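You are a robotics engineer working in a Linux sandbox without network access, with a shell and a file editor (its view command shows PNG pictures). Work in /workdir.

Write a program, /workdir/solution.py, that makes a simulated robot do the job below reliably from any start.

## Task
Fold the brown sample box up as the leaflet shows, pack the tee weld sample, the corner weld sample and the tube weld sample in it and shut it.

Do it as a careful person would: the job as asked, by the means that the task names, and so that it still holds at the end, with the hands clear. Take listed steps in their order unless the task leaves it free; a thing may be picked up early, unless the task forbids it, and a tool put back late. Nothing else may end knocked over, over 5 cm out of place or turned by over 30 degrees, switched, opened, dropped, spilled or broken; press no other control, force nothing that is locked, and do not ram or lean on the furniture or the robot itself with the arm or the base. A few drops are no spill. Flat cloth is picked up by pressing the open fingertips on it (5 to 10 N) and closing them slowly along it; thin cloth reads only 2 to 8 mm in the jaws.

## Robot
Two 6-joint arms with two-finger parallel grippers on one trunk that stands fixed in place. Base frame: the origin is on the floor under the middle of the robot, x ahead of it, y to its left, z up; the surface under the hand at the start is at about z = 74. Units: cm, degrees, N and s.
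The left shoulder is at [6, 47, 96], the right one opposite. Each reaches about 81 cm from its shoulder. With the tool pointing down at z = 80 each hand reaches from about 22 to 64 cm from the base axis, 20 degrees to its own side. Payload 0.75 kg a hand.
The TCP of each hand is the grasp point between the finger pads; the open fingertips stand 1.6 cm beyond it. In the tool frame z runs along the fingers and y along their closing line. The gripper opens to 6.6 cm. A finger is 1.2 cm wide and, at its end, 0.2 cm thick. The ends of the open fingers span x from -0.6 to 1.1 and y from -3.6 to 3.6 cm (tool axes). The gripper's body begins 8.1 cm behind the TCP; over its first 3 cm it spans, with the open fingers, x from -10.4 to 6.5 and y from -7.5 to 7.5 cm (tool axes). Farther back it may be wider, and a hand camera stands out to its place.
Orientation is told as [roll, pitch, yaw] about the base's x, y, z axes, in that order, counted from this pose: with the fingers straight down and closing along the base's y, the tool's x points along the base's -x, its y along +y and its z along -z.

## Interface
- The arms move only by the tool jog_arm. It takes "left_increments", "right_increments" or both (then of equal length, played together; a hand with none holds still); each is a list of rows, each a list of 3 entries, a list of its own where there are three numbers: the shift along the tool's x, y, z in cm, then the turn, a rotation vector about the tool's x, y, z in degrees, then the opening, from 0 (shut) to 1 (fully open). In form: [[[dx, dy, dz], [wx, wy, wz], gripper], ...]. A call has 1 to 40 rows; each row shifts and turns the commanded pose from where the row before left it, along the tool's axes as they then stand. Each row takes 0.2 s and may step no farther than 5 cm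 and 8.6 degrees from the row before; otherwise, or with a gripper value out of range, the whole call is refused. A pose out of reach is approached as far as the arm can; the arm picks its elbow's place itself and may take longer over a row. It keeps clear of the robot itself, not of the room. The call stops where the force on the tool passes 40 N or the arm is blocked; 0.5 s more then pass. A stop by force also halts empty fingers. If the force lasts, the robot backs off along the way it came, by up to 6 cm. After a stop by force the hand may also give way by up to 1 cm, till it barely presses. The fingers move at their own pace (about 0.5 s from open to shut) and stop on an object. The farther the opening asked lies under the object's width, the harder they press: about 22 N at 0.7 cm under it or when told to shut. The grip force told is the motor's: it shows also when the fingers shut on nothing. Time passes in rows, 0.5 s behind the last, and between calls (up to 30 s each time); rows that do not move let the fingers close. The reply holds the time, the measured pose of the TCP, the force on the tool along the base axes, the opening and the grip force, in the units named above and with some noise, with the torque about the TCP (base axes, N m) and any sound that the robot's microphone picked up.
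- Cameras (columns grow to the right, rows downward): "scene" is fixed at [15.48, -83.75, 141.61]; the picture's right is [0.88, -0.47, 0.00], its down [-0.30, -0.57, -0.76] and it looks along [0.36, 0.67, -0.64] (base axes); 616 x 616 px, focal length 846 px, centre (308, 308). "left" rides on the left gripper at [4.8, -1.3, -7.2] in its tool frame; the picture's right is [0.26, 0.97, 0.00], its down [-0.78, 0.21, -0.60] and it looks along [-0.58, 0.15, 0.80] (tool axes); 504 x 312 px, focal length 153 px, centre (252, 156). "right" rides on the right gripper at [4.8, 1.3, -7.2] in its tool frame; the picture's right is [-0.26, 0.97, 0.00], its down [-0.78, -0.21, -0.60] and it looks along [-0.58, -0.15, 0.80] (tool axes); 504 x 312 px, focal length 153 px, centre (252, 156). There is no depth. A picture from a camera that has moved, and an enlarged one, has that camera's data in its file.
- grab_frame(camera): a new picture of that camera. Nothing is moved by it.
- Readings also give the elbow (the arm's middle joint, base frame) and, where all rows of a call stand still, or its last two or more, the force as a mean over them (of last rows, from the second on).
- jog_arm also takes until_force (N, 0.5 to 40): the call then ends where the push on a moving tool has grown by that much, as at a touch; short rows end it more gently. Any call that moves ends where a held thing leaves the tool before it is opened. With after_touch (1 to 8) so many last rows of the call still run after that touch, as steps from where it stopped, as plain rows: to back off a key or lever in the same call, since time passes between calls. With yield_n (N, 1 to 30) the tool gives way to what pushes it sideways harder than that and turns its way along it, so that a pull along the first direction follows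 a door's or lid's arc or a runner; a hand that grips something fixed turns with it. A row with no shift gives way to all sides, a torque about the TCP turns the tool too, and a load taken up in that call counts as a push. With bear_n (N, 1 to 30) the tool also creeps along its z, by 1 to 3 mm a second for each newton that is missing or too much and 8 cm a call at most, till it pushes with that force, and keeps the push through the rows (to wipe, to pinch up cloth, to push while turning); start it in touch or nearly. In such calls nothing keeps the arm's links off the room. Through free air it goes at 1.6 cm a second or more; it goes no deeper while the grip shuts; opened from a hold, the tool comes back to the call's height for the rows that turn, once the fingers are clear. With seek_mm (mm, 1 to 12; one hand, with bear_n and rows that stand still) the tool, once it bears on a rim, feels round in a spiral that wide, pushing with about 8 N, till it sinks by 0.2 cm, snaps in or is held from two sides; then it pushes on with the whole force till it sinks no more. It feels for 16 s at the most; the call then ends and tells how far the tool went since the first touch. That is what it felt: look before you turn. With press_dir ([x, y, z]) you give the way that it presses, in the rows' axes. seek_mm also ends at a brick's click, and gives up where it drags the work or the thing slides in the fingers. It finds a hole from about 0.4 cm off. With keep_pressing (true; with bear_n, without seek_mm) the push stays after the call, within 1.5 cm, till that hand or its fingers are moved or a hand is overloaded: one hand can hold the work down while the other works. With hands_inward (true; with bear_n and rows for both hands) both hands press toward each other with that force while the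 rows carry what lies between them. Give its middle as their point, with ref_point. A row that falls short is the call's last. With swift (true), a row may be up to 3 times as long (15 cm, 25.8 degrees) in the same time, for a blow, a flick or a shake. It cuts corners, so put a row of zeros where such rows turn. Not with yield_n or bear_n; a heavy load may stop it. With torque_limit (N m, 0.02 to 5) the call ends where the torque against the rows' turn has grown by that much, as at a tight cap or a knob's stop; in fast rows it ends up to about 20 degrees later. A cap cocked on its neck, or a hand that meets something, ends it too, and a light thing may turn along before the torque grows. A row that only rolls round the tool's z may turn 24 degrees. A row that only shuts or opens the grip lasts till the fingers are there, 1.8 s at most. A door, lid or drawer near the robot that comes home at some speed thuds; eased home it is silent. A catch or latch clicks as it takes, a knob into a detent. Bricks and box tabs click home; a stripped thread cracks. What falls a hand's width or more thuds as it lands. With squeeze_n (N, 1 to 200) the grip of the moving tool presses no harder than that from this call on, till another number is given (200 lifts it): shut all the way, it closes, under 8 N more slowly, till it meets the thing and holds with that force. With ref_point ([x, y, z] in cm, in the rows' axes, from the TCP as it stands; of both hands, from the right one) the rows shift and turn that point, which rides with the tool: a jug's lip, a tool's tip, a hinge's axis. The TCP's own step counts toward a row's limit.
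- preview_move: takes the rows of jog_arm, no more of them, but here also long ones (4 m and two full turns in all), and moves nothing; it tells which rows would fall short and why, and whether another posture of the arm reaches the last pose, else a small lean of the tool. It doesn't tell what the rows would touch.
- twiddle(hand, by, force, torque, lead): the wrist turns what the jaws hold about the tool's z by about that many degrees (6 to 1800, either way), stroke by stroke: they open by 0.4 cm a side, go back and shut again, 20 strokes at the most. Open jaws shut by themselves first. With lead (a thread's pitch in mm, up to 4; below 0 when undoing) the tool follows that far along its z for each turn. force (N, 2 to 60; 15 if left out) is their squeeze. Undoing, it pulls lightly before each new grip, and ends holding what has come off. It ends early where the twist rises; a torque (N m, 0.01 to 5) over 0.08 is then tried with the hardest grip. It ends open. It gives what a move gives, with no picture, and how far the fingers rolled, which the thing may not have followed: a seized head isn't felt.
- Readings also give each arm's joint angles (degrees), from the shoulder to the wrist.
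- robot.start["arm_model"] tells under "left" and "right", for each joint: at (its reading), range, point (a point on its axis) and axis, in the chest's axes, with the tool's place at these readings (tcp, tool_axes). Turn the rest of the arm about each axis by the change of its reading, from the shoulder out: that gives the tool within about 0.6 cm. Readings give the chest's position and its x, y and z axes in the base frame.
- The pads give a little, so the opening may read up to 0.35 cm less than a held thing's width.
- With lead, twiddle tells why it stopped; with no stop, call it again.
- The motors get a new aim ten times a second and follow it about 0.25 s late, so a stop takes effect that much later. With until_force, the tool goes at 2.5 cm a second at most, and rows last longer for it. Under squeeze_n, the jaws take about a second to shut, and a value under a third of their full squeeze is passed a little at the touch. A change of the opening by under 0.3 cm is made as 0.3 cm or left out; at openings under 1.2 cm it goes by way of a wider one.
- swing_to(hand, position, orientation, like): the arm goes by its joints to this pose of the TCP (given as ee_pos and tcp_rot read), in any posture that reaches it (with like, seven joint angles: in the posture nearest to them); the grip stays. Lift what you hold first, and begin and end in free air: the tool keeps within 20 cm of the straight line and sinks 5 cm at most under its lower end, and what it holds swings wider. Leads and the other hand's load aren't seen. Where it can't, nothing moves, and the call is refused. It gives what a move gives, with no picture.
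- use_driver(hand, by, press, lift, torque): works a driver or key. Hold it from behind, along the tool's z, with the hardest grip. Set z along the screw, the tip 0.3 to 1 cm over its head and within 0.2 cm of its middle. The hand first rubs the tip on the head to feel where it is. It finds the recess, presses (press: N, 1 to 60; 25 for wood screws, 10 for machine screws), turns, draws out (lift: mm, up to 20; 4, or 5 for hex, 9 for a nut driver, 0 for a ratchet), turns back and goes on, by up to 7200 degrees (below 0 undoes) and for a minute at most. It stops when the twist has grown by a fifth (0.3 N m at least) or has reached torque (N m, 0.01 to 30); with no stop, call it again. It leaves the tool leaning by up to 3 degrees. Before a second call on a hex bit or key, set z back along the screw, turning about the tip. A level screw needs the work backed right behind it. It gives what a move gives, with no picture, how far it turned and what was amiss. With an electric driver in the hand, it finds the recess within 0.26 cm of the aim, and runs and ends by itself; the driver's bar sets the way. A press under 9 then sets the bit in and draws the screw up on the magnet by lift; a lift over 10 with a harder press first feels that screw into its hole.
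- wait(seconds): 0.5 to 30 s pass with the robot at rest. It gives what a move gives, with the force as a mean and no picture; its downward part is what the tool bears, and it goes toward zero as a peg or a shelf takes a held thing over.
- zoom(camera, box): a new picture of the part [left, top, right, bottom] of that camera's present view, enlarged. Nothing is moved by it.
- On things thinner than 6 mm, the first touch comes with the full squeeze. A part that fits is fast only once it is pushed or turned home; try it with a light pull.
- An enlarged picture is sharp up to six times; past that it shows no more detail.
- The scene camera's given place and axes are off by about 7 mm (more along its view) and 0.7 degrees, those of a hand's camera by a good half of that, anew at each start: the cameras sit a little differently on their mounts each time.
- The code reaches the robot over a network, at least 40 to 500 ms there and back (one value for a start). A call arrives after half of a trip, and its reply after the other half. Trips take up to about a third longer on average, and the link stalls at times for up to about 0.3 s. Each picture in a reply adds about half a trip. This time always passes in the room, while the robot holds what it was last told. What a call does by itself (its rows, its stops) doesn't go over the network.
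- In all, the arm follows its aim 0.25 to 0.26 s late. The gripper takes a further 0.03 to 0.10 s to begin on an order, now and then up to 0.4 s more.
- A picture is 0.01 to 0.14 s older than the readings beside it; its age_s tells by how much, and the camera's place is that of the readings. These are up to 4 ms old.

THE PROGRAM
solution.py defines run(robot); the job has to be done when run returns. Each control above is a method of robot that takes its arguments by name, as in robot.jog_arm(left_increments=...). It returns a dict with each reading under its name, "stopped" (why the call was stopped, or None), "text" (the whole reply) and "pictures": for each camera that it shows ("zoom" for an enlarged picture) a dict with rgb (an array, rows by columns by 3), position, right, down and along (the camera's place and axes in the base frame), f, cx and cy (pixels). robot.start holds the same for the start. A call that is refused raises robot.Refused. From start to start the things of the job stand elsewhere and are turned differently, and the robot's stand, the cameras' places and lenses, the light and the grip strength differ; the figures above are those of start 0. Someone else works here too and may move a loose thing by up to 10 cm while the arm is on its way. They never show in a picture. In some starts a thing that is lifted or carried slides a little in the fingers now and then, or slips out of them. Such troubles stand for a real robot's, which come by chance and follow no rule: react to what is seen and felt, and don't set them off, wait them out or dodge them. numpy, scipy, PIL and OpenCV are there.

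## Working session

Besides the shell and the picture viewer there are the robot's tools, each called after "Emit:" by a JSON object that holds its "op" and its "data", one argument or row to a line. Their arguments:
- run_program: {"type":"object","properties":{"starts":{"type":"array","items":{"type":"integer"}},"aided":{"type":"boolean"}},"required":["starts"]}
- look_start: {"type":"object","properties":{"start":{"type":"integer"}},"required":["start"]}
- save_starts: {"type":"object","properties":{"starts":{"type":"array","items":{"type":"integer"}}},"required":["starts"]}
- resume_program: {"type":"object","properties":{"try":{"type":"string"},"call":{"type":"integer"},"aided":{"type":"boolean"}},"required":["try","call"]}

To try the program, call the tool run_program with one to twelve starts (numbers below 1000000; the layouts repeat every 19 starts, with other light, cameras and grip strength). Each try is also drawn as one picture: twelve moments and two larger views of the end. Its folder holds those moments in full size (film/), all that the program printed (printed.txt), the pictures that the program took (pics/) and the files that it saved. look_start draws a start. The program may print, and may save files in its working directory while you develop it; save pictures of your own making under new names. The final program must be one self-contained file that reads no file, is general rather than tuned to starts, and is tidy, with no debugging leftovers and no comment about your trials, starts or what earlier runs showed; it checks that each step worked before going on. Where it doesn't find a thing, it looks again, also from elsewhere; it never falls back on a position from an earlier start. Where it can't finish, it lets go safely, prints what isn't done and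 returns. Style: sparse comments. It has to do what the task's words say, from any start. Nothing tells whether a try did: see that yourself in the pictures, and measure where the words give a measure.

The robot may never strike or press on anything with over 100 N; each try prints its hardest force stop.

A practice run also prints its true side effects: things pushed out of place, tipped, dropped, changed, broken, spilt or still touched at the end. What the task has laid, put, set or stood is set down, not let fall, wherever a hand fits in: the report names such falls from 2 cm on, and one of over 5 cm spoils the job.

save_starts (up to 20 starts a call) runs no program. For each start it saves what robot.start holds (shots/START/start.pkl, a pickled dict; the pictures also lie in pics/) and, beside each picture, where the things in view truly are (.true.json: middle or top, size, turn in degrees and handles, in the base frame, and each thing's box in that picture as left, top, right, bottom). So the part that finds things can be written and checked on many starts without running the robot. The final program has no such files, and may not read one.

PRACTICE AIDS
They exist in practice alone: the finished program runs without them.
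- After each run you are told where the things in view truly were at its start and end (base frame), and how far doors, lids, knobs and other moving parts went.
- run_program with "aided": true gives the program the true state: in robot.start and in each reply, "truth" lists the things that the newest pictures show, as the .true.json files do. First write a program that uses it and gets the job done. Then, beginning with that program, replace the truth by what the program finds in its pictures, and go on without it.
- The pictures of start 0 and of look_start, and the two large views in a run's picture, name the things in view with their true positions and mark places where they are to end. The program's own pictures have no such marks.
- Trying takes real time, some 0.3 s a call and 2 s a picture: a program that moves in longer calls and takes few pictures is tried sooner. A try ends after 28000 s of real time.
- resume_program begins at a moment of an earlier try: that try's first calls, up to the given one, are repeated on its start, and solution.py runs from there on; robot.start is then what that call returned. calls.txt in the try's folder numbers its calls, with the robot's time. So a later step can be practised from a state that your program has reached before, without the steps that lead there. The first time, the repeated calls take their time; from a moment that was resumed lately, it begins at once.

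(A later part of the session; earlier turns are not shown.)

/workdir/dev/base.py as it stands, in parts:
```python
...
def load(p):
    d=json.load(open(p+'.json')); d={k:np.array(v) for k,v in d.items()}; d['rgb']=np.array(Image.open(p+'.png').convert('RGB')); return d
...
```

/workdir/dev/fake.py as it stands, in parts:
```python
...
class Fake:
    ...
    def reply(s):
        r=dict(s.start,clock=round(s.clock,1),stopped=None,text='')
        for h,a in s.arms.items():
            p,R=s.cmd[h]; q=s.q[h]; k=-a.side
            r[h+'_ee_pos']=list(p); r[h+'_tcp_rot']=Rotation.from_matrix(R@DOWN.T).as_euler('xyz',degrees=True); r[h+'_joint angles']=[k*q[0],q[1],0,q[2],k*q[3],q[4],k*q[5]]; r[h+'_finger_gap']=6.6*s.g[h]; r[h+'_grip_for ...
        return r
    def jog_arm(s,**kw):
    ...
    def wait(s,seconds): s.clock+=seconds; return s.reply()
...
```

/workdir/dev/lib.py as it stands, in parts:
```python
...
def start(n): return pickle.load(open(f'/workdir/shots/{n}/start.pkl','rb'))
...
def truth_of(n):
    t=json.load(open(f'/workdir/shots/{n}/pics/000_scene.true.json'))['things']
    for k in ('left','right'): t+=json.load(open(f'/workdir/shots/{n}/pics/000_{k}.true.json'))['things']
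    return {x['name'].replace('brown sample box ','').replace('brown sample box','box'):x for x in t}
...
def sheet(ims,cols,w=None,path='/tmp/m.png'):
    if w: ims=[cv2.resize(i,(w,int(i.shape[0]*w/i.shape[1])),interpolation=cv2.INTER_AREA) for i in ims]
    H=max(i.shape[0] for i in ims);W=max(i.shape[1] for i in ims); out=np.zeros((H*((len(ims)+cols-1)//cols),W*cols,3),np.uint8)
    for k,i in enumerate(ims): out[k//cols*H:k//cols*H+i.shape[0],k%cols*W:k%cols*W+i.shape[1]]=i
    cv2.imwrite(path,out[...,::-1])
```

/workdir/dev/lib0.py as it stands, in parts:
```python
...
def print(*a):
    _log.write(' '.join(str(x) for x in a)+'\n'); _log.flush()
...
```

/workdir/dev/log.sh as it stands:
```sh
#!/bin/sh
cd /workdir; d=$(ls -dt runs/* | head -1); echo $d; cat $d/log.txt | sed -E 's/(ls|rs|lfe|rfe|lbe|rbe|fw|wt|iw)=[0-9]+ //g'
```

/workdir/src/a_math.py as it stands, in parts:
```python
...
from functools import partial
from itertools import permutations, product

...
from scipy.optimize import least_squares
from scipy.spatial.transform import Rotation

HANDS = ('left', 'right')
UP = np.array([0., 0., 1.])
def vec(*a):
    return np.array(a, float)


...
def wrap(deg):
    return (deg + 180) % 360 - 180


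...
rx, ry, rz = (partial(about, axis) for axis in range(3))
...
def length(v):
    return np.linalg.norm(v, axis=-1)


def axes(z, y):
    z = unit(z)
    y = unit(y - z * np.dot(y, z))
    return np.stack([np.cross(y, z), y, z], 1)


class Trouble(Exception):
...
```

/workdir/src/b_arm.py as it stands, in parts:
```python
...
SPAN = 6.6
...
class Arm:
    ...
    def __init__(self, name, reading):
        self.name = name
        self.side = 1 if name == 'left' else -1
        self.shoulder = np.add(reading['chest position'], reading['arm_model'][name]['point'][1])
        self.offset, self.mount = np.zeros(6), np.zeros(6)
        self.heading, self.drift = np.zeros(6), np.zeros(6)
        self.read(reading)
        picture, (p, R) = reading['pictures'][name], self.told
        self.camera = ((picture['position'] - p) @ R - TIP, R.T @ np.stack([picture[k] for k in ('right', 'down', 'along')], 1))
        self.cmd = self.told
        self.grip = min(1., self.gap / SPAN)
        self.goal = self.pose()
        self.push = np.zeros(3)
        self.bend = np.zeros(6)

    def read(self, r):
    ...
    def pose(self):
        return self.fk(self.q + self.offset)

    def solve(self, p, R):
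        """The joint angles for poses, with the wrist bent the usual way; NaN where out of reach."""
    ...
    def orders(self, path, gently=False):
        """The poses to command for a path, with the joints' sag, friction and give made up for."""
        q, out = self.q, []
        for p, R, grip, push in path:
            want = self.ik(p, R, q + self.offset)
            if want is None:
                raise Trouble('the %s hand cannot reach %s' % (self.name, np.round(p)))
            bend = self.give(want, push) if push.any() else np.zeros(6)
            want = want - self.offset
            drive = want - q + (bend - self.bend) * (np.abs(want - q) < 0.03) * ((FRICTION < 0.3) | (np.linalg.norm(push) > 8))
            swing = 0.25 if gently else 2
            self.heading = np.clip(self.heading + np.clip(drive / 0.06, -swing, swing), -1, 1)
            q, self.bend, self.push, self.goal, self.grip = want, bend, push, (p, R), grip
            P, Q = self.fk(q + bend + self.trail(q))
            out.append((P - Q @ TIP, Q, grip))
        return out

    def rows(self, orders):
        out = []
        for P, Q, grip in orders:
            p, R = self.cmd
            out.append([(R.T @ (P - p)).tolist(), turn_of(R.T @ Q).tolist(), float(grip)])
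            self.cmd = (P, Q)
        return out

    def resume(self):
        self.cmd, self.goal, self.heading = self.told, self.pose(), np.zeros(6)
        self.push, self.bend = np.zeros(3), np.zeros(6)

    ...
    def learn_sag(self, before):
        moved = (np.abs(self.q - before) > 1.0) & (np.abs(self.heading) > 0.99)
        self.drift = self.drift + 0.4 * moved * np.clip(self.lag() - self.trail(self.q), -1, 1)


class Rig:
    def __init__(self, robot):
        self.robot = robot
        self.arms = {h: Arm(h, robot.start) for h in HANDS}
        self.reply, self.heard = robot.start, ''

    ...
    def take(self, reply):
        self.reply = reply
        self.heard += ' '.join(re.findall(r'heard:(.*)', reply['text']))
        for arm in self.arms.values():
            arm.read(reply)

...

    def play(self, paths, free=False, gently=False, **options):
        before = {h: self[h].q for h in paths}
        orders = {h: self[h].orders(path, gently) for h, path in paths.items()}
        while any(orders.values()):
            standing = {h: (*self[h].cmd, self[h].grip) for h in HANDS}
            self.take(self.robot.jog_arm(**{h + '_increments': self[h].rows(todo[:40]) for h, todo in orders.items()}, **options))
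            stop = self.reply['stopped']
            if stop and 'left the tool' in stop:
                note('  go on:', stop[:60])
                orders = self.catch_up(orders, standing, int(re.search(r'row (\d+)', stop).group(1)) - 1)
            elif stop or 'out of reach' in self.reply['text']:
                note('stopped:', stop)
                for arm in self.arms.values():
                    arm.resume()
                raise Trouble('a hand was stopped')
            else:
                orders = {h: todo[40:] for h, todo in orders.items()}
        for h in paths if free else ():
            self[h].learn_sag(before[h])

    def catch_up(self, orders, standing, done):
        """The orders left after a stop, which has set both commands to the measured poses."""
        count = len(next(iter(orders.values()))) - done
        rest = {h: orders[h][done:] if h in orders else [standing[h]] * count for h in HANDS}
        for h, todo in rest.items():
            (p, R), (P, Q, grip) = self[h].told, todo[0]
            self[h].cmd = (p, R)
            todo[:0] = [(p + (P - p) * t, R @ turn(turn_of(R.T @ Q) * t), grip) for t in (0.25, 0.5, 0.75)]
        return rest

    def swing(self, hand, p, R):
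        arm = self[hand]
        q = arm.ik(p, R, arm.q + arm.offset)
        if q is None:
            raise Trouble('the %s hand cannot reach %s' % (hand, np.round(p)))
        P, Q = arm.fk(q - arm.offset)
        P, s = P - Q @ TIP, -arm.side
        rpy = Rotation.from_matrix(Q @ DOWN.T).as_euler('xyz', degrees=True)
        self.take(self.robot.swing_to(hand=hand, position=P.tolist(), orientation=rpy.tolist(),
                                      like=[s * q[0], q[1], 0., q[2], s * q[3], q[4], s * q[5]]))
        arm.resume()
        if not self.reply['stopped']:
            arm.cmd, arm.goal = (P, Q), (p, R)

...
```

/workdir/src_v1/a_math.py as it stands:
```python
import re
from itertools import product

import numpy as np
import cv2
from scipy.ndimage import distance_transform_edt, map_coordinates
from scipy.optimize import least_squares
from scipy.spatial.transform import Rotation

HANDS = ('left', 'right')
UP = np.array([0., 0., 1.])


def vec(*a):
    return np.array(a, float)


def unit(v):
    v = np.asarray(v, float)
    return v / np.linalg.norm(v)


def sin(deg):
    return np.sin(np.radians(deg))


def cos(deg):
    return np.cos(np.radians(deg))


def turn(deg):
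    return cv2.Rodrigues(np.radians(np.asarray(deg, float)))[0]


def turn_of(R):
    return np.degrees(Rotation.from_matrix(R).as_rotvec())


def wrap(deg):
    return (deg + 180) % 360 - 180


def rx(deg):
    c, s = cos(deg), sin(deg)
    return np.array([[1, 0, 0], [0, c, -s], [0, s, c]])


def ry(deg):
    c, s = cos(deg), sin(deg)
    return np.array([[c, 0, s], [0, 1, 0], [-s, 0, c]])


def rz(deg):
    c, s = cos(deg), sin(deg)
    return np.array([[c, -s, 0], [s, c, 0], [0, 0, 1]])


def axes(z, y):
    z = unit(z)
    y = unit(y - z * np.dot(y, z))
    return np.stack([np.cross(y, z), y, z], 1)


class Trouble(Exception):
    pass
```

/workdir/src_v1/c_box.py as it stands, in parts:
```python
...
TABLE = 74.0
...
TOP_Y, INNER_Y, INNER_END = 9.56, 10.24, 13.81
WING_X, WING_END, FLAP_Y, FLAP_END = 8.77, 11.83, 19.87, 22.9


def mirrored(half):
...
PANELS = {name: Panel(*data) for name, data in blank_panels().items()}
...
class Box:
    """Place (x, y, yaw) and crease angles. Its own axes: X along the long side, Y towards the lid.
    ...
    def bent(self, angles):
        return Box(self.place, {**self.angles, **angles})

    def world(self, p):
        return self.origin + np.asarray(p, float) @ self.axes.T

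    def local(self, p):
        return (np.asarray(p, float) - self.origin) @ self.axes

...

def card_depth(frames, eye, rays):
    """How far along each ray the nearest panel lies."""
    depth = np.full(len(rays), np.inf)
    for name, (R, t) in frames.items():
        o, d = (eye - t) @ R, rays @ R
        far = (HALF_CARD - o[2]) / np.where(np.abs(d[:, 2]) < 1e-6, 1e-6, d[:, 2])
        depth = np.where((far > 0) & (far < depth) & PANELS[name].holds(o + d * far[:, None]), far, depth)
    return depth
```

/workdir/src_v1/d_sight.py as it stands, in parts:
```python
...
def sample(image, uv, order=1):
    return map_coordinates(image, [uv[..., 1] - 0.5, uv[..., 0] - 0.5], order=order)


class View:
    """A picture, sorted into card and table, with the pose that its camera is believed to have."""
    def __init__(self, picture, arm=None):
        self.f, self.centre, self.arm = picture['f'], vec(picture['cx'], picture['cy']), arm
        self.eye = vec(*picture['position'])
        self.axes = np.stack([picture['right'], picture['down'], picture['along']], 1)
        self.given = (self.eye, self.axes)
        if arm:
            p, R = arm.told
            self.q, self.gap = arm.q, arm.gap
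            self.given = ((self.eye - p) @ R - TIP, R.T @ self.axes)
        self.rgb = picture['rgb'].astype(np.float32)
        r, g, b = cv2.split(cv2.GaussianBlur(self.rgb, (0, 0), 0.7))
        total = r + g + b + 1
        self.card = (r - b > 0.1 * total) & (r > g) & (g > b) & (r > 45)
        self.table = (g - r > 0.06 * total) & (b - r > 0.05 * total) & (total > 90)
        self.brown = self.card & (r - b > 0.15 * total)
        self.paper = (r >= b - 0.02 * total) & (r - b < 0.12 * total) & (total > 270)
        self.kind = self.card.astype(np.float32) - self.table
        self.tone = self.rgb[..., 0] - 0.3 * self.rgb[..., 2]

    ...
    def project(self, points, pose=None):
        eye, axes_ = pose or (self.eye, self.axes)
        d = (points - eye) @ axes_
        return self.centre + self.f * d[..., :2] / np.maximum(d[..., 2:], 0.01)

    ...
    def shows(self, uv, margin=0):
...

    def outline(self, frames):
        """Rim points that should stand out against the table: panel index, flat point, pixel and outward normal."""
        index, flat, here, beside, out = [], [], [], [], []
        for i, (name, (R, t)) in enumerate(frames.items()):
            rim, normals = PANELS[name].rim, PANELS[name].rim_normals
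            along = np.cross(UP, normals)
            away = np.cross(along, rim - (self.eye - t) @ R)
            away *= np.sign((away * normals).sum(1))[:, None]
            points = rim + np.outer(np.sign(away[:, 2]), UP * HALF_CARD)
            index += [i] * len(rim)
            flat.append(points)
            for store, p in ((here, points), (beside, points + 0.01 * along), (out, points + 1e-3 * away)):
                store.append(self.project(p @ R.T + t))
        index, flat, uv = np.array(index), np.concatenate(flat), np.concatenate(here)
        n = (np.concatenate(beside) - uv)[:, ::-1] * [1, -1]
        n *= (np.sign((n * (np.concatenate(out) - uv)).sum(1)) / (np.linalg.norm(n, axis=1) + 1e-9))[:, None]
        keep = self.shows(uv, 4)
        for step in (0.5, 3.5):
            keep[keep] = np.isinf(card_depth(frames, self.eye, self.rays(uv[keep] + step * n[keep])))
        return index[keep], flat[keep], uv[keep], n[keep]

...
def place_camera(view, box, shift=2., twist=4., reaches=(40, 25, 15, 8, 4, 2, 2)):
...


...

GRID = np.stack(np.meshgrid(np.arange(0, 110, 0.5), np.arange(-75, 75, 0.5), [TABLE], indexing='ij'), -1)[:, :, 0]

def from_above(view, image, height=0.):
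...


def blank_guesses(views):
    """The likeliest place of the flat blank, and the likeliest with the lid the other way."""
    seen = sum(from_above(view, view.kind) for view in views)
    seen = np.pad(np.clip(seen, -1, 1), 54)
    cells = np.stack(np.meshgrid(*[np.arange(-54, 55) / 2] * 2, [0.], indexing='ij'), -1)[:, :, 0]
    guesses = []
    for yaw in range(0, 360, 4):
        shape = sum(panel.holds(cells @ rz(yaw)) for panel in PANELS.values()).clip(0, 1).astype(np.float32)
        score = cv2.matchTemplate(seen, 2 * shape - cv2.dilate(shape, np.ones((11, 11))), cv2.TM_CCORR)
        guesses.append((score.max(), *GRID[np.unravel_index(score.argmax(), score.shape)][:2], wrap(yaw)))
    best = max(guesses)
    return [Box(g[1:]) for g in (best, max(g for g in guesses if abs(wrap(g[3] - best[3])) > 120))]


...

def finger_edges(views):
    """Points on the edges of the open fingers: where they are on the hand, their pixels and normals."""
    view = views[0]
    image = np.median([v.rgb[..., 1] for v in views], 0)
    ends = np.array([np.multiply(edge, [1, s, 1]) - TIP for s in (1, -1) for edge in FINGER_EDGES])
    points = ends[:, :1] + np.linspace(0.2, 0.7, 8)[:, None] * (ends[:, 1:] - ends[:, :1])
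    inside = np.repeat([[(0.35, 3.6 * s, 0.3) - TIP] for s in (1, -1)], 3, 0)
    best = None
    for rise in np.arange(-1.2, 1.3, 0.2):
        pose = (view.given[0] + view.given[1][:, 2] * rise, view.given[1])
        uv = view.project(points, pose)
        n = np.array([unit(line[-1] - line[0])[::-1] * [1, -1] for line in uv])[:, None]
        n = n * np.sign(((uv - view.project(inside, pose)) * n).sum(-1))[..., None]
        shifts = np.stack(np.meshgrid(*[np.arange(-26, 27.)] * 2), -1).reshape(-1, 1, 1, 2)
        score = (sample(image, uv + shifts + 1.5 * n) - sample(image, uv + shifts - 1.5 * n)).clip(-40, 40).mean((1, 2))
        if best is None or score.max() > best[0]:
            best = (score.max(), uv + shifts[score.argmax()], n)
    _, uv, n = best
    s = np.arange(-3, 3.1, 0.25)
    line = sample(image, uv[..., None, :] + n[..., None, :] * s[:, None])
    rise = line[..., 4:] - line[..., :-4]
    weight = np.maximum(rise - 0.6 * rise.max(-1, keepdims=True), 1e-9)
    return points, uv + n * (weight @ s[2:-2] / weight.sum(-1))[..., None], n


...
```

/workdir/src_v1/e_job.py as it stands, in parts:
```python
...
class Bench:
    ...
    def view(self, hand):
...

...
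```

```bash
cd /workdir; for r in 069 071; do grep -E "^SNAP|outer|share|relook" runs/${r}_start8/log.txt | sed -E 's/(ls|rs|lfe|rfe|lbe|rbe|fw|wt|iw)=[0-9]+ //g' | cut -c1-150 | head -36; echo; done; cat runs/077_start8/log.txt | sed -E 's/(ls|rs|lfe|rfe|lbe|rbe|fw|wt|iw)=[0-9]+ //g' | cut -c1-190
```

```text
share left 13 1.8
relook ['left'] [-0.01  0.1   0.04] 88 6 {'base': 37}
    down outer [2.82 0.86] mid [-0.19 19.4   0.73] gap 6.59 0.0 lean -2.37
SNAP 330 t=528.7 down bw=39 lw=97 rw=86 fl=33 box=[34.1, -11.7]-42 TILT 39 err [-1.3 -1.5  0.2]
    up outer [-0.31  1.85] mid [-0.21 18.05  1.28] gap 3.24 0.0 lean -20.82
SNAP 332 t=531.5 up bw=39 lw=97 rw=86 fl=107 box=[34.1, -11.7]-42 TILT 39 err [-1.3 -1.5  0.2]
    flat outer [-2.08  0.84] mid [-0.5  17.08  0.77] gap 1.43 1.9 lean -5.38
SNAP 335 t=545.0 peak bw=39 lw=97 rw=86 fl=172 box=[33.7, -11.8]-42 TILT 39 err [-0.9 -1.4  0.2]
relook ['left'] [-0.28 -1.1   0.21] 138 0 {'flap': 97, 'base': 39}
SNAP 338 t=548.4 rest bw=39 lw=97 rw=86 fl=103 box=[33.8, -12.7]-41 TILT 39 err [-1.2 -1.6 -0.6]
share right 8 2.6
relook ['right'] [-0.51  0.39 -1.97] 31 10 {'base': 39}
    down outer [2.88 0.56] mid [ 8.38 15.7   0.41] gap 6.53 0.2 lean -2.62
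SNAP 343 t=555.9 down bw=39 lw=97 rw=86 fl=103 box=[33.7, -12.7]-41 TILT 39 err [-1.7 -1.2 -2.6]
    up outer [-0.77  1.34] mid [ 6.5  15.33  0.8 ] gap 3.21 0.0 lean -19.82
SNAP 345 t=558.8 up bw=39 lw=97 rw=124 fl=103 box=[33.4, -12.8]-42 TILT 39 err [-1.4 -1.1 -1.6]
    flat outer [-2.91  0.53] mid [ 5.11 15.24  0.46] gap 1.51 1.3 lean -4.8
SNAP 347 t=563.6 peak bw=39 lw=97 rw=172 fl=103 box=[32.9, -12.6]-41 TILT 39 err [-0.9 -1.3 -2.6]
relook ['right'] [-0.62 -0.21  1.66] 56 10 {('wing', 1): 107, 'base': 39}
SNAP 350 t=567.0 rest bw=39 lw=97 rw=101 fl=103 box=[33.1, -12.3]-41 TILT 39 err [-1.7 -1.8 -0.9]
share right 26 3.0
relook ('left', 'right') [ 0.53  0.51 -1.22] 206 39 {'back': 37, 'lid': 2}
SNAP 355 t=574.5 lowered bw=40 rw=100 box=[32.2, -13.3]-41 err [-0.2 -0.3 -2.2]
share right 5 3.0
relook ['right'] [-0.06  0.    0.2 ] 3 42 {}
relook ('left', 'right') [ 0.04 -0.18  0.07] 226 10 {}
SNAP 363 t=586.9 carried bw=40 rw=100 box=[34.4, -1.7]-32 err [-0.4 -0.5 -0.9]
SNAP 373 t=602.2 tee bw=40 lw=97 fl=103 box=[34.4, -1.7]-32 err [-0.4 -0.5 -0.9]
SNAP 383 t=616.4 corner bw=40 lw=97 box=[34.5, -1.8]-33 err [-0.5 -0.4  0.1]
SNAP 393 t=634.0 tube bw=40 rw=100 box=[34.2, -1.7]-34 err [-0.2 -0.5  1.1]
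share left 7 2.62
SNAP 396 t=644.8 0 bw=69 lid=4 lw=97 rw=100 fl=103 box=[32.2, -4.4]-35 err [1.8 2.2 2.1]
SNAP 398 t=647.2 1 bw=84 lid=6 lw=97 rw=100 fl=103 box=[32.2, -4.5]-35 err [1.8 2.3 2.1]
SNAP 400 t=649.6 2 bw=91 lid=7 lw=97 rw=100 fl=103 box=[31.3, -5.9]-35 err [2.7 3.7 2.1]
SNAP 402 t=651.4 3 bw=89 lid=6 lw=97 rw=100 fl=103 box=[29.9, -8.4]-30 err [ 4.1  6.2 -2.9]
SNAP 404 t=652.8 4 bw=91 lid=8 lw=97 rw=100 fl=103 box=[29.9, -8.4]-30 err [ 4.1  6.2 -2.9]

share right 10 2.2
relook ['right'] [-0.64  0.53 -2.79] 36 10 {'base': 36}
    down outer [2.7  0.61] mid [ 8.21 15.49  0.46] gap 6.53 0.0 lean -2.69
SNAP 330 t=526.5 down bw=39 lw=97 rw=86 fl=33 box=[34.1, -11.6]-42 TILT 39 err [-1.9 -1.2 -2.7]
    up outer [-0.87  1.45] mid [ 6.42 15.19  0.89] gap 3.19 0.1 lean -20.56
SNAP 332 t=529.5 up bw=39 lw=97 rw=129 fl=33 box=[33.9, -11.7]-42 TILT 39 err [-1.7 -1.1 -2.7]
    flat outer [-2.35  0.88] mid [ 5.55 15.15  0.61] gap 1.84 0.2 lean -17.11
SNAP 334 t=533.1 peak bw=39 lw=97 rw=165 fl=33 box=[33.7, -11.7]-42 TILT 39 err [-1.5 -1.1 -2.7]
relook ['right'] [-0.26  0.52 -0.07] 22 9 {('wing', 1): 99, 'base': 36}
SNAP 337 t=536.1 rest bw=39 lw=97 rw=95 fl=33 box=[33.6, -11.3]-41 TILT 39 err [-1.7 -1.  -3.7]
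share left 6 1.8
relook ['left'] [ 0.21 -0.23  3.24] 47 19 {'base': 36}
    down outer [2.83 0.7 ] mid [-0.15 19.41  0.59] gap 6.59 0.8 lean 2.03
SNAP 342 t=544.4 down bw=39 lw=97 rw=95 fl=33 box=[33.6, -11.3]-41 TILT 39 err [-1.5 -1.2 -0.5]
    up outer [0.09 1.71] mid [-0.31 18.5   1.16] gap 3.13 0.0 lean 20.69
SNAP 344 t=547.2 up bw=39 lw=97 rw=95 fl=86 box=[33.4, -12.0]-40 TILT 39 err [-1.3 -0.5 -1.5]
    flat outer [-1.    1.16] mid [-0.31 17.93  0.87] gap 1.97 1.6 lean 16.94
SNAP 346 t=550.9 peak bw=39 lw=97 rw=95 fl=108 box=[33.3, -12.0]-40 TILT 39 err [-1.2 -0.5 -1.5]
relook ['left'] [ 0.56 -1.12  1.28] 34 13 {'flap': 81, 'base': 36}
SNAP 349 t=553.9 rest bw=39 lw=97 rw=95 fl=59 box=[33.1, -12.8]-40 TILT 39 err [-0.4 -0.8 -0.2]
share right 26 3.0
relook ('left', 'right') [-0.27 -0.56 -0.96] 223 88 {'back': 37, 'lid': 3}
SNAP 354 t=562.1 lowered bw=40 rw=95 box=[32.2, -13.9]-40 err [ 0.2 -0.3 -1.2]
share right 5 3.0
relook ['right'] [-0.54  0.32 -1.89] 4 61 {}
relook ('left', 'right') [ 0.49 -0.46 -0.1 ] 139 7 {}
SNAP 362 t=574.5 carried bw=40 lw=97 box=[34.8, -2.0]-32 err [-0.3 -0.5 -1.1]
SNAP 372 t=589.7 tee bw=40 lw=97 box=[34.8, -2.0]-32 err [-0.3 -0.5 -1.1]
SNAP 382 t=603.3 corner bw=40 lw=97 box=[34.8, -2.0]-32 err [-0.3 -0.5 -1.1]
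SNAP 392 t=621.2 tube bw=40 rw=95 box=[34.3, -1.8]-33 err [ 0.2 -0.7 -0.1]
relook ('left', 'right') [-0.2   0.54 -1.64] 268 34 {}
share left 7 2.62
SNAP 397 t=632.2 0 bw=79 lid=6 lw=97 rw=95 fl=59 box=[34.2, -1.9]-34 err [ 0.1 -0.  -0.7]
SNAP 399 t=634.3 1 bw=91 lid=8 lw=97 rw=95 fl=59 box=[34.2, -1.9]-34 err [ 0.1 -0.  -0.7]
SNAP 401 t=636.1 2 bw=91 lid=23 lw=97 rw=95 fl=58 box=[34.2, -1.9]-34 err [ 0.1 -0.  -0.7]
SNAP 403 t=638.1 3 bw=91 lid=38 lw=97 rw=95 fl=58 box=[34.2, -1.9]-33 err [ 0.1 -0.  -1.7]

share (np.float64(11.862886793466645), 'left', (180, 0), (0, 20, -90))
SNAP 397 t=633.5 broken bw=91 lid=35 lw=97 rw=95 fl=58 box=[34.2, -1.9]-34 err [ 0.1 -0.  -0.7]
   l [0.23 5.79 9.37] want [-0.    5.62  9.03] F [-16.96   9.54   1.5 ] g 5.97 r [ 13.83 -28.08  19.93] want [ 14.18 -27.99  20.  ] F [2.19 6.14 0.9 ] g 6.56
SNAP 399 t=637.1 ajar bw=91 lid=60 lw=97 rw=95 fl=58 box=[34.2, -1.9]-34 err [ 0.1 -0.  -0.7]
   l [0.12 3.85 4.72] want [0.   3.78 4.6 ] F [ 2.12 -0.6   5.9 ] g 6.02 r [ 13.83 -28.11  19.92] want [ 14.18 -27.99  20.  ] F [ 1.79  5.14 -0.7 ] g 6.56
relook ('left', 'right') [-0.2  -0.49  0.45] 224 8 {'lid': 62, 'flap': 61}
SNAP 403 t=639.6 ready bw=91 lid=60 lw=97 rw=95 fl=58 box=[34.2, -1.9]-34 err [-0.1 -0.5 -0.3]
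CHECKPOINT ready call 403 t 639.6
SNAP 405 t=643.7 pushed bw=83 lid=72 lw=97 rw=95 fl=103 box=[33.9, -2.0]-35 err [ 0.2 -0.4  0.7]
   l [-0.27  3.81  4.65] want [-0.08  4.3   4.6 ] F [ 7.68  2.94 -0.5 ] g 5.97 r [ 0.34 -3.89  7.22] want [-0.   -4.15  7.18] F [ -0.9  -19.98   2.6 ] g 0.0
SNAP 407 t=646.5 in bw=86 lid=84 rw=94 fl=101 box=[34.0, -1.9]-35 err [ 0.1 -0.5  0.7]
   l [-0.05  3.25  3.47] want [0.   3.39 3.47] F [-11.74   8.7    9.4 ] g 6.08 r [ 0.37 -4.42  4.65] want [ 0.   -4.76  4.59] F [ 2.1  -1.84  5.2 ] g 0.0
SNAP 409 t=648.8 free bw=87 lid=95 lw=95 rw=93 fl=84 box=[34.0, -1.8]-35 err [ 0.1 -0.6  0.7]
   l [-0.28  3.44  2.37] want [-0.    3.34  3.13] F [-4.37 -1.04  6.1 ] g 6.05 r [ 0.26 -8.92 10.36] want [ 0.   -8.88 10.42] F [-0.32  9.7  -3.6 ] g 0.0
SNAP 411 t=650.6 down bw=87 lid=96 lw=95 rw=93 fl=83 box=[34.0, -1.8]-35 err [ 0.1 -0.6  0.7]
   l [-0.26  3.4   2.24] want [0.   3.29 2.53] F [-2.28  0.14  7.1 ] g 6.02 r [ 0.22 -9.01 10.35] want [ 0.   -8.88 10.42] F [-0.35  7.26 -3.3 ] g 0.0
SNAP 413 t=653.6 after bw=87 lid=96 rw=93 fl=83 box=[34.0, -1.9]-35 err [ 0.1 -0.5  0.7]
SNAP 415 t=657.4 after bw=87 lid=96 lw=95 rw=93 fl=83 box=[34.0, -1.9]-35 err [ 0.1 -0.5  0.7]
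SNAP 417 t=668.2 after bw=87 lid=96 lw=95 rw=93 fl=83 box=[34.0, -1.9]-35 err [ 0.1 -0.5  0.7]
SNAP 419 t=689.1 after bw=87 lid=96 lw=95 rw=93 fl=83 box=[34.0, -1.9]-35 err [ 0.1 -0.5  0.7]
```

```bash
cd /workdir; python3 - <<'E'
s=open('src/b_arm.py').read()
a=s.index('    def play(self'); b=s.index('    def catch_up')
s=s[:a]+'''    def play(self, paths, free=False, gently=False, **options):
        before = {h: self[h].q for h in paths}
        if any(np.isnan(self[h].solve(*map(np.array, list(zip(*path))[:2]))).any() for h, path in paths.items()):
            raise Trouble('a hand cannot reach that far')
        orders = {h: self[h].orders(path, gently) for h, path in paths.items()}
        while any(orders.values()):
            standing = {h: (*self[h].cmd, self[h].grip) for h in HANDS}
            try:
                self.take(self.robot.jog_arm(**{h + '_increments': self[h].rows(todo[:40]) for h, todo in orders.items()}, **options))
            except self.robot.Refused as refusal:
                for h in HANDS:
                    self[h].cmd, self[h].goal = standing[h][:2], self[h].pose()
                raise Trouble('a move was refused: %s' % refusal)
            stop = self.reply['stopped']
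            if stop and 'left the tool' in stop and not self.carrying:
                orders = self.catch_up(orders, standing, int(re.search(r'row (\\d+)', stop).group(1)) - 1)
            elif stop or 'out of reach' in self.reply['text']:
                for arm in self.arms.values():
                    arm.resume()
                raise Trouble('a hand was stopped: %s' % stop)
            else:
                orders = {h: todo[40:] for h, todo in orders.items()}
        for h in paths if free else ():
            self[h].learn_sag(before[h])

'''+s[b:]
s=s[:s.index('    def swing(')]+'''    def wait(self, seconds):
        self.take(self.robot.wait(seconds=seconds))


'''
s=s.replace("self.reply, self.heard = robot.start, ''","self.reply, self.heard, self.carrying = robot.start, '', None")
s=s.replace('''            if want is None:
                raise Trouble('the %s hand cannot reach %s' % (self.name, np.round(p)))
''','')
s=s.replace('''        self.cmd = self.told
        self.grip = min(1., self.gap / SPAN)
        self.goal = self.pose()
        self.push = np.zeros(3)
        self.bend = np.zeros(6)
''','''        self.grip = min(1., self.gap / SPAN)
        self.resume()
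''').replace("        self.heading, self.drift = np.zeros(6), np.zeros(6)\n","").replace("self.offset, self.mount = np.zeros(6), np.zeros(6)","self.offset, self.mount, self.drift = np.zeros((3, 6))")
open('src/b_arm.py','w').write(s)

s=open('src/c_box.py').read()
s=s.replace('''    def local(self, p):''','''    def spots(self):
        return np.concatenate([PANELS[name].spots @ R.T + t for name, (R, t) in self.frames().items()])

    def off(self, place):
        """How far the box is from a place, with three degrees counting as a centimetre."""
        return max(length(self.place[:2] - place[:2]), abs(wrap(self.place[2] - place[2])) / 3)

    def towards(self, place, share):
        """The box part of the way to a place, turning about the middle of the blank."""
        a, b = self.world(MIDDLE), Box(place).world(MIDDLE)
        return centred(a + (b - a) * share, self.place[2] + wrap(place[2] - self.place[2]) * share).bent(self.angles)

    def local(self, p):''')
s=s.replace('''def card_depth(''','''def centred(middle, yaw):
    return Box((*(middle - rz(yaw) @ MIDDLE)[:2], yaw))


def card_depth(''')
s=s.replace("FLAP_END = 8.77, 11.83, 19.87, 22.9\n","FLAP_END = 8.77, 11.83, 19.87, 22.9\nMIDDLE = vec(0, 4, 0)\n")
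open('src/c_box.py','w').write(s)

s=open('src/d_sight.py').read()
s=s.replace('''        self.kind = self.card''','''        self.ground = np.maximum((np.minimum(g, b) - r) / total / 0.06 - 0.5, (r - b) / total / 0.08 - 1).clip(0, 1)
        self.kind = self.card''')
s=s.replace('''    def outline(self, frames):''','''    def agreement(self, frames):
        """How many more pixels show card than table where the panels would be."""
        mask = np.zeros(self.kind.shape, np.uint8)
        for name, (R, t) in frames.items():
            corners = PANELS[name].corners @ R.T + t
            if ((corners - self.eye) @ self.axes[:, 2]).min() > 1:
                cv2.fillConvexPoly(mask, self.project(corners).astype(np.int32), 1)
        return self.kind[mask > 0].sum()

    def outline(self, frames):''')
s=s.replace('''GRID = np.stack''','''def likeliest(views, boxes):
    """The box that covers the card best; the first one unless another is clearly better."""
    scores = np.array([sum(view.agreement(frames) for view in views) for frames in map(Box.frames, boxes)])
    changes = [sum(abs(a - boxes[0].angles[k]) for k, a in box.angles.items()) for box in boxes]
    return boxes[np.argmax(scores - 2 * np.array(changes))]


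def search_box(views, box):
    for step, count, twist in ((3, 4, 15), (1, 2, 5)):
        shifts = step * np.arange(-count, count + 1)
        box = likeliest(views, [Box(box.place + d, box.angles) for d in product(shifts, shifts, twist * np.arange(-2, 3))])
    return box


GRID = np.stack''')
s=s.replace('''def blank_guesses(''','''def table_sides(views):
    """Unit normals and distances of the lines that bound the table, as far as it has been seen."""
    seen = np.max([from_above(v, v.table) * (length(GRID - v.eye) < 3.5 * (v.eye[2] - TABLE)) for v in views], 0) > 0.5
    seen = cv2.morphologyEx(seen.astype(np.uint8), cv2.MORPH_OPEN, np.ones((7, 7)))
    _, labels, stats, _ = cv2.connectedComponentsWithStats(seen)
    return ConvexHull(GRID[(seen > 0) & (stats[labels, cv2.CC_STAT_AREA] > 600)][:, :2]).equations


def blank_guesses(''')
s=s.replace('''def finger_edges(''','''SAMPLES = {'tee': (3, 2, 0), 'corner': (3, 1.6, 1.45), 'tube': (2, 2, 0)}


def sample_match(views, name, places, slack):
    """Near 1 for places where the sample's shape shows bare metal, with table or card all round it."""
    a, b, upright = SAMPLES[name]
    ring = rz(np.arange(0, 360, 12))[:, :2, 0]
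    square = ring / np.abs(ring).max(1)[:, None]
    top = ring[::2] * (1.3 - slack) if name == 'tube' else np.linspace((slack - a, upright), (a - slack, upright), 15)
    points = np.c_[np.r_[square * (a + slack, b + slack), square * (a - slack, b - slack), top], np.repeat([0.1, 0.3, 2 - slack], [30, 30, 15])]
    points = points @ rz(-places[:, 2]) + (places * (1, 1, 0) + UP * TABLE)[:, None]
    weights = np.repeat([1 / 30, -3 / 45], [30, 45])
    return np.mean([(sample(view.ground, view.project(points)) @ weights).clip(-1, 1) for view in views], 0)


def fit_sample(views, name, spot):
    places = np.array([(*spot, 0.)])
    for step, count, twists in ((0.5, 3, np.arange(0, {'tee': 180, 'corner': 360, 'tube': 90}[name], 15)), (0.15, 3, np.arange(-9, 10, 3))):
        shifts = step * np.arange(-count, count + 1)
        tried = (places[:, None] + np.array(list(product(shifts, shifts, twists)))).reshape(-1, 3)
        match = sample_match(views, name, tried, 0.1 + 0.7 * step)
        best = tried[match.argmax()]
        places = np.array([best, best + (0, 0, 180)][:1 + (name == 'corner')])
    close = (match > match.max() - 0.02) & (np.abs(tried[:, 2] - best[2]) < 20)
    return match.max(), name, tried[close].mean(0)


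def find_samples(views, box, allowed):
    """The places of the samples that the views show, within the allowed cells of the grid."""
    radius = length(np.mgrid[-10:11, -10:11].T / 2)
    disc, ring = ((k / k.sum()).astype(np.float32) for k in (radius < 1.6, (radius > 4) & (radius < 5)))
    maps = [from_above(view, view.ground, 0.5) for view in views]
    hints = np.array([(1 - cv2.filter2D(m, -1, disc))**3 * cv2.filter2D(m, -1, ring) for m in maps])
    hint, found, frames = np.sort(hints, 0)[-3:].mean(0) * allowed, {}, box.frames()
    for _ in range(7):
        cell = np.unravel_index(hint.argmax(), hint.shape)
        if hint[cell] < 0.1:
            break
        spot = GRID[cell] + UP
        hint[length(GRID - GRID[cell]) < 3.5] = 0
        clear = [(h, v) for h, v in zip(hints[:, cell[0], cell[1]], views)
                 if v.shows(v.project(spot), 12) and card_depth(frames, v.eye, (spot - v.eye)[None])[0] > 1]
        chosen = [v for _, v in sorted(clear, key=lambda c: -c[0] * c[1].f / length(spot - c[1].eye))[:4]]
        if chosen:
            match, name, place = max((fit_sample(chosen, name, spot[:2]) for name in SAMPLES), key=lambda f: f[0])
            note('   sample?', spot[:2], len(chosen), match, name, place)
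            if match > found.get(name, (0.3,))[0]:
                found[name] = (match, place)
    return {name: place for name, (_, place) in found.items()}


def finger_edges(''')
open('src/d_sight.py','w').write(s)
s=open('src/a_math.py').read()
s=s.replace("from scipy.spatial.transform","from scipy.spatial import ConvexHull\nfrom scipy.spatial.transform").replace("permutations, ","")
open('src/a_math.py','w').write(s)
E
cat > dev/x2.py <<'E'
exec(open('/workdir/dev/lib.py').read())
def note(*a): pass
class F: pass
HULL={}
for n in range(19):
    S=start(n); f=F(); f.start=S; rig=Rig(f)
    V=[View(S['pictures']['scene'])]+[View(S['pictures'][h],rig[h]) for h in HANDS]
    T=truth_of(n); b=Box([*T['box']['centre'][:2],T['box']['yaw']])
    ok=[place_camera(v,b)[2] for v in V]
    HULL[n]=H=table_sides(V)
    allowed=(GRID[...,:2]@H[:,:2].T+H[:,2]).max(-1)<0
    t=time.time(); r=find_samples(V[:1],b,allowed); t=time.time()-t
    o=[]
    for k,sym in (('tee',180),('corner',360),('tube',90)):
        x=T[k+' weld sample']
        o.append(f'{k} MISSING' if k not in r else f"{k} {r[k][:2]-x['centre'][:2]} {(r[k][2]-x['yaw']+sym/2)%sym-sym/2:.0f}")
    print(n,*o,round(t,1))
pickle.dump(HULL,open('/workdir/dev/hulls.pkl','wb'))
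E
python3 dev/x2.py
```

```text
0 tee [0. 0.] -0 corner [ 0.  -0.2] 1 tube [-0.05  0.  ] -1 0.2
1 tee [ 0.  -0.1] 0 corner [0.1  0.03] 0 tube [ 0.35 -0.15] -0 0.2
2 tee [0.   0.25] 0 corner [0.1  0.15] -0 tube [-0.05 -0.2 ] 0 0.2
3 tee MISSING corner [ 33.88 -11.46] 61 tube [ 0.05 -0.07] -0 0.2
4 tee [-0.05 -0.15] -1 corner [-0.05 -0.1 ] 1 tube [0.15 0.  ] 0 0.2
5 tee [-0.05  0.15] 0 corner [0.15 0.05] -1 tube [ 0.15 -0.1 ] 0 0.2
6 tee MISSING corner [ 55.8  -19.31] -27 tube [ 0.25 -0.1 ] -0 0.2
7 tee [0.05 0.2 ] -1 corner [-0.2  0. ] 0 tube [-0.06  0.24] -1 0.2
8 tee [ 0.12 -0.27] -1 corner [ 0.  -0.3] -1 tube [ 0.54 -0.09] 0 0.2
9 tee [-0.15  0.  ] 0 corner [ 45.5 -46.4] -128 tube [ 0.1  -0.45] 0 0.2
10 tee [0.06 0.11] -0 corner [0.05 0.1 ] 0 tube [0.05 0.  ] 0 0.2
11 tee [-0.    0.15] 0 corner MISSING tube [ 0.2  -0.26] 0 0.2
12 tee [0.15 0.57] -2 corner [ 29.06 -84.39] 64 tube [40.    4.89] 25 0.2
13 tee [-0.15  0.2 ] 1 corner [0.   0.45] -0 tube [-0.15  0.34] -1 0.2
14 tee [ 18.85 -49.85] 8 corner MISSING tube [-0.35 -0.05] 0 0.2
15 tee [0.05 0.25] -0 corner [-0.05  0.15] 0 tube [0.12 0.15] 0 0.2
16 tee [-0.1   0.05] -0 corner [ 31.55 -83.58] -134 tube MISSING 0.2
17 tee [-0.15  0.05] 0 corner [-0.1   0.05] 0 tube [-0.05 -0.15] 0 0.2
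18 tee [-0.25  0.05] 0 corner [-0.35 -0.1 ] 0 tube [ 0.12 -0.05] 0 0.2
```

```bash
cd /workdir; cat > dev/x3.py <<'E'
exec(open('/workdir/dev/lib.py').read())
class F: pass
ims=[]
for n in (6,9,12,14):
    S=start(n); f=F(); f.start=S; rig=Rig(f)
    V=[View(S['pictures']['scene'])]+[View(S['pictures'][h],rig[h]) for h in HANDS]
    T=truth_of(n); b=Box([*T['box']['centre'][:2],T['box']['yaw']])
    ok=[place_camera(v,b)[2] for v in V]; H=table_sides(V)
    allowed=(GRID[...,:2]@H[:,:2].T+H[:,2]).max(-1)<0
    print(n,[(k[:4],x['centre'][:2]) for k,x in T.items() if 'weld' in k]); r=find_samples(V[:1],b,allowed)
    for k,x in T.items():
        if 'weld' in k:
            v=V[0]; c=v.project(vec(*x['centre'])).astype(int).clip(26,589); sl=np.s_[c[1]-26:c[1]+26,c[0]-26:c[0]+26]
            ims.append(cv2.resize(np.hstack([v.rgb[sl],np.dstack([v.ground[sl]*255]*3)]).astype(np.uint8),None,fx=3,fy=3))
sheet(ims,3)
E
python3 dev/x3.py
```

```text
6 [('tee ', [28.0, 19.1]), ('corn', [24.0, 27.9]), ('tube', [53.9, -16.9])]
   sample? [ 54. -17.] 1 0.7849232525603536 tube [ 54.15 -17.    -7.5 ]
   sample? [28.  19.5] 1 0.5202492746597273 corner [ 28.1  19.  208.5]
   sample? [52.5 34. ] 1 0.33442369497691593 tube [53.23 33.7  44.47]
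   sample? [55.  31.5] 1 0.30836290222747875 tube [53.6 33.4 38. ]
   sample? [67.  20.5] 1 0.35628462211073686 tube [66.59 21.26 48.  ]
   sample? [51.  37.5] 1 0.34058522271940694 tube [50.85 38.89  8.4 ]
   sample? [81.   7.5] 1 0.5253379887590806 corner [ 79.8    8.59 137.4 ]
9 [('tee ', [27.0, -5.0]), ('corn', [36.0, 11.4]), ('tube', [27.6, -45.2])]
   sample? [27. -5.] 1 0.5226853808821639 tee [26.85 -5.   18.  ]
   sample? [ 27.5 -46. ] 1 0.6466940341580387 tube [ 27.7  -45.65  37.5 ]
   sample? [81. 28.] 1 0.16515436346332232 tee [80.14 26.7  52.71]
   sample? [ 63.5 -20. ] 1 0.28904788028448825 corner [ 63.77 -18.08 133.2 ]
   sample? [35. 11.] 1 -0.028363556484691795 corner [ 35.8   11.65 223.5 ]
   sample? [52.   7.5] 1 0.090699673378064 corner [ 53.65   7.33 177.67]
   sample? [ 81.  -36.5] 1 0.3263086515168349 corner [ 81.5 -35.   97.5]
12 [('tee ', [27.7, 23.3]), ('corn', [43.9, 33.5]), ('tube', [29.0, -13.8])]
   sample? [28. 24.] 1 0.5787582835337768 tee [27.85 23.88 -4.5 ]
   sample? [ 29.  -14.5] 1 0.43341605430468916 tube [ 28.79 -13.58   4.5 ]
   sample? [68.5 -7.5] 1 0.424067862269779 tee [ 69.38  -9.38 126.  ]
   sample? [ 86.5 -61.5] 1 0.331508267284759 corner [ 87.83 -61.73   7.  ]
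   sample? [ 73.5 -49.5] 1 0.3434876306603353 corner [ 72.96 -50.89  63.38]
   sample? [71.  14.5] 1 0.3278616485496362 tube [71.15 13.61 18.6 ]
   sample? [ 70.5 -10.5] 1 0.4545751336961985 tube [69.   -8.91 33.6 ]
14 [('tee ', [52.8, 22.2]), ('corn', [34.3, 20.8]), ('tube', [44.7, -22.8])]
   sample? [53.  22.5] 1 0.7407476262073032 tube [52.85 21.26 80.4 ]
   sample? [ 44.5 -22.5] 1 0.901089817409714 tube [ 44.35 -22.85  49.5 ]
   sample? [35.5 20.5] 1 0.3457703896604168 tube [34.71 19.74 -1.8 ]
   sample? [72.   5.5] 1 0.35596580089380336 tube [72.35  6.8  73.5 ]
   sample? [72.  9.] 1 0.3676836522296071 tube [72.52  7.41 74.14]
   sample? [98.  29.5] 1 0.2842722670175135 tee [96.62 28.12 36.  ]
   sample? [ 71.5 -27.5] 1 0.5326373517513274 tee [ 71.65 -27.65  88.5 ]
```

View /tmp/m.png

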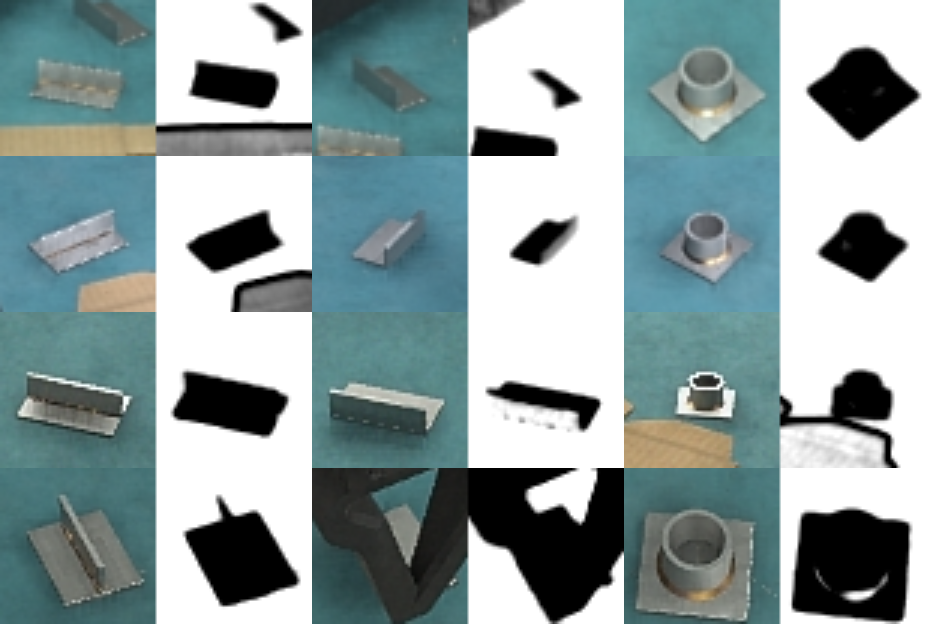

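```bash
cd /workdir; python3 - <<'E'
s=open('src/d_sight.py').read()
s=s.replace('''        self.ground = np.maximum((np.minimum(g, b) - r) / total / 0.06 - 0.5, (r - b) / total / 0.08 - 1).clip(0, 1)
''','''        tints = (((g + b) / 2 - r) / total, self.table), ((r - b) / total, self.card)
        self.ground = np.max([tint / np.median(np.r_[tint[mask], [0.2] * 200]) * 4 - 2.2 for tint, mask in tints], 0).clip(0, 1)
''')
s=s.replace('''            match, name, place = max((fit_sample(chosen, name, spot[:2]) for name in SAMPLES), key=lambda f: f[0])
            note('   sample?', spot[:2], len(chosen), match, name, place)
''','''            fits = [fit_sample(chosen, name, spot[:2]) for name in SAMPLES]
            match, name, place = max(fits, key=lambda f: f[0])
            note('   sample?', spot[:2], len(chosen), name, place, vec(*[f[0] for f in fits]))
''')
open('src/d_sight.py','w').write(s)
for f in ('dev/x2.py','dev/x3.py'):
    s=open(f).read()
    s=s.replace(".max(-1)<0\n",".max(-1)<0; LF=pickle.load(open('/workdir/dev/leaflets.pkl','rb'))[n]; allowed&=(length(GRID[...,None,:2]-LF[:,:2]).min(-1)>6)&(GRID[...,0]<72)\n")
    open(f,'w').write(s)
E
python3 dev/x3.py;python3 dev/x2.py | grep -E "MISS|[0-9]{2}\.[0-9]| -?[0-9]{3} "
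```

```text
6 [('tee ', [28.0, 19.1]), ('corn', [24.0, 27.9]), ('tube', [53.9, -16.9])]
   sample? [ 54. -17.] 1 tube [ 54.15 -16.85  -7.5 ] [-0.19 -0.39  0.65]
   sample? [28.  19.5] 1 tee [28.15 19.   24.  ] [0.55 0.49 0.41]
   sample? [25.5 27.5] 1 corner [ 24.1  28.2 163. ] [-0.42 -0.04 -0.39]
   sample? [50.5 41. ] 1 tube [50.65 39.38  7.  ] [0.37 0.22 0.43]
   sample? [15.5 74. ] 1 tube [15.84 75.71 41.64] [0.28 0.28 0.28]
   sample? [47.5 61. ] 1 tee [48.   59.35 97.2 ] [ 0.15 -0.02 -0.01]
   sample? [46. 74.] 1 tube [46.   75.15 13.  ] [0.24 0.04 0.29]
9 [('tee ', [27.0, -5.0]), ('corn', [36.0, 11.4]), ('tube', [27.6, -45.2])]
   sample? [ 27.5 -46. ] 1 tube [ 27.7 -45.7  38. ] [-0.38 -0.43  0.58]
   sample? [27. -5.] 1 tee [26.85 -5.22 19.5 ] [0.53 0.4  0.36]
   sample? [36.  11.5] 1 corner [ 35.7   11.65 224.  ] [-0.23  0.47 -0.13]
   sample? [52.   7.5] 1 corner [ 53.53   7.5  182.77] [-0.14  0.21 -0.16]
   sample? [52.5 -6.5] 1 corner [ 53.47  -6.52 192.67] [0.16 0.2  0.16]
   sample? [59.  16.5] 1 corner [ 60.5   17.05 166.5 ] [0.21 0.23 0.21]
   sample? [ 52.5 -15. ] 1 corner [ 53.95 -13.05 225.  ] [-0.29  0.28 -0.27]
12 [('tee ', [27.7, 23.3]), ('corn', [43.9, 33.5]), ('tube', [29.0, -13.8])]
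   sample? [28. 24.] 1 tee [27.64 24.   -3.6 ] [0.5  0.48 0.4 ]
   sample? [ 28.5 -14.5] 1 tee [ 28.79 -12.74  86.62] [0.3  0.25 0.19]
   sample? [ 71.5 -13. ] 1 tee [ 72.01 -12.94 127.8 ] [0.31 0.15 0.29]
   sample? [ 49.5 -48. ] 1 corner [ 50.86 -47.09   6.  ] [ 0.07  0.17 -0.23]
   sample? [ 50.5 -28.5] 1 corner [ 50.5  -28.34  99.75] [-0.05  0.25 -0.07]
   sample? [ 29. -11.] 1 corner [ 28.27 -12.6  266.33] [0.3  0.3  0.27]
   sample? [ 56.  -32.5] 1 corner [ 56.   -34.41 198.  ] [0.32 0.35 0.19]
14 [('tee ', [52.8, 22.2]), ('corn', [34.3, 20.8]), ('tube', [44.7, -22.8])]
   sample? [53. 22.] 1 tee [53.   22.05 79.5 ] [0.67 0.28 0.67]
   sample? [ 45. -23.] 1 tube [ 44.35 -22.85  49.5 ] [-0.18 -0.26  0.83]
   sample? [34.5 19. ] 1 tube [34.65 19.8  82.8 ] [0.23 0.35 0.37]
   sample? [62. 46.] 1 corner [ 61.3  47.  138. ] [0.44 0.46 0.44]
   sample? [40.5 24.5] 1 corner [ 39.  23. 228.] [0.2  0.39 0.27]
   sample? [44.  33.5] 1 corner [ 43.2   34.15 127.  ] [0.16 0.18 0.08]
   sample? [34.  28.5] 1 corner [ 35.15  27.63 531.  ] [0.37 0.38 0.34]
3 tee MISSING corner [ 41.8  -86.75] -28 tube [-0.18 -0.03] 0 0.2
6 tee [ 0.15 -0.1 ] 0 corner MISSING tube [0.25 0.05] -0 0.2
7 tee [28.  -0.5] 38 corner [-27.95   1.15] -39 tube [0.  0.5] -3 0.2
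8 tee MISSING corner [15.45 40.28] -177 tube [ 0.62 -0.13] 1 0.2
12 tee [-0.06  0.7 ] -1 corner [ 12.1  -67.91] -161 tube MISSING 0.2
13 tee MISSING corner [-0.24  0.63] 1 tube [-1.99 46.07] 40 0.2
14 tee [ 0.2  -0.15] -2 corner [27.  26.2] 48 tube [-0.35 -0.05] 0 0.2
15 tee [0.05 0.15] 0 corner [  0.  -45.8] 24 tube [11.15 40.25] -24 0.2
16 tee [ 0.05 -0.1 ] -0 corner [ 0.17 -0.15] -0 tube [ 2.65 31.46] -3 0.2
```

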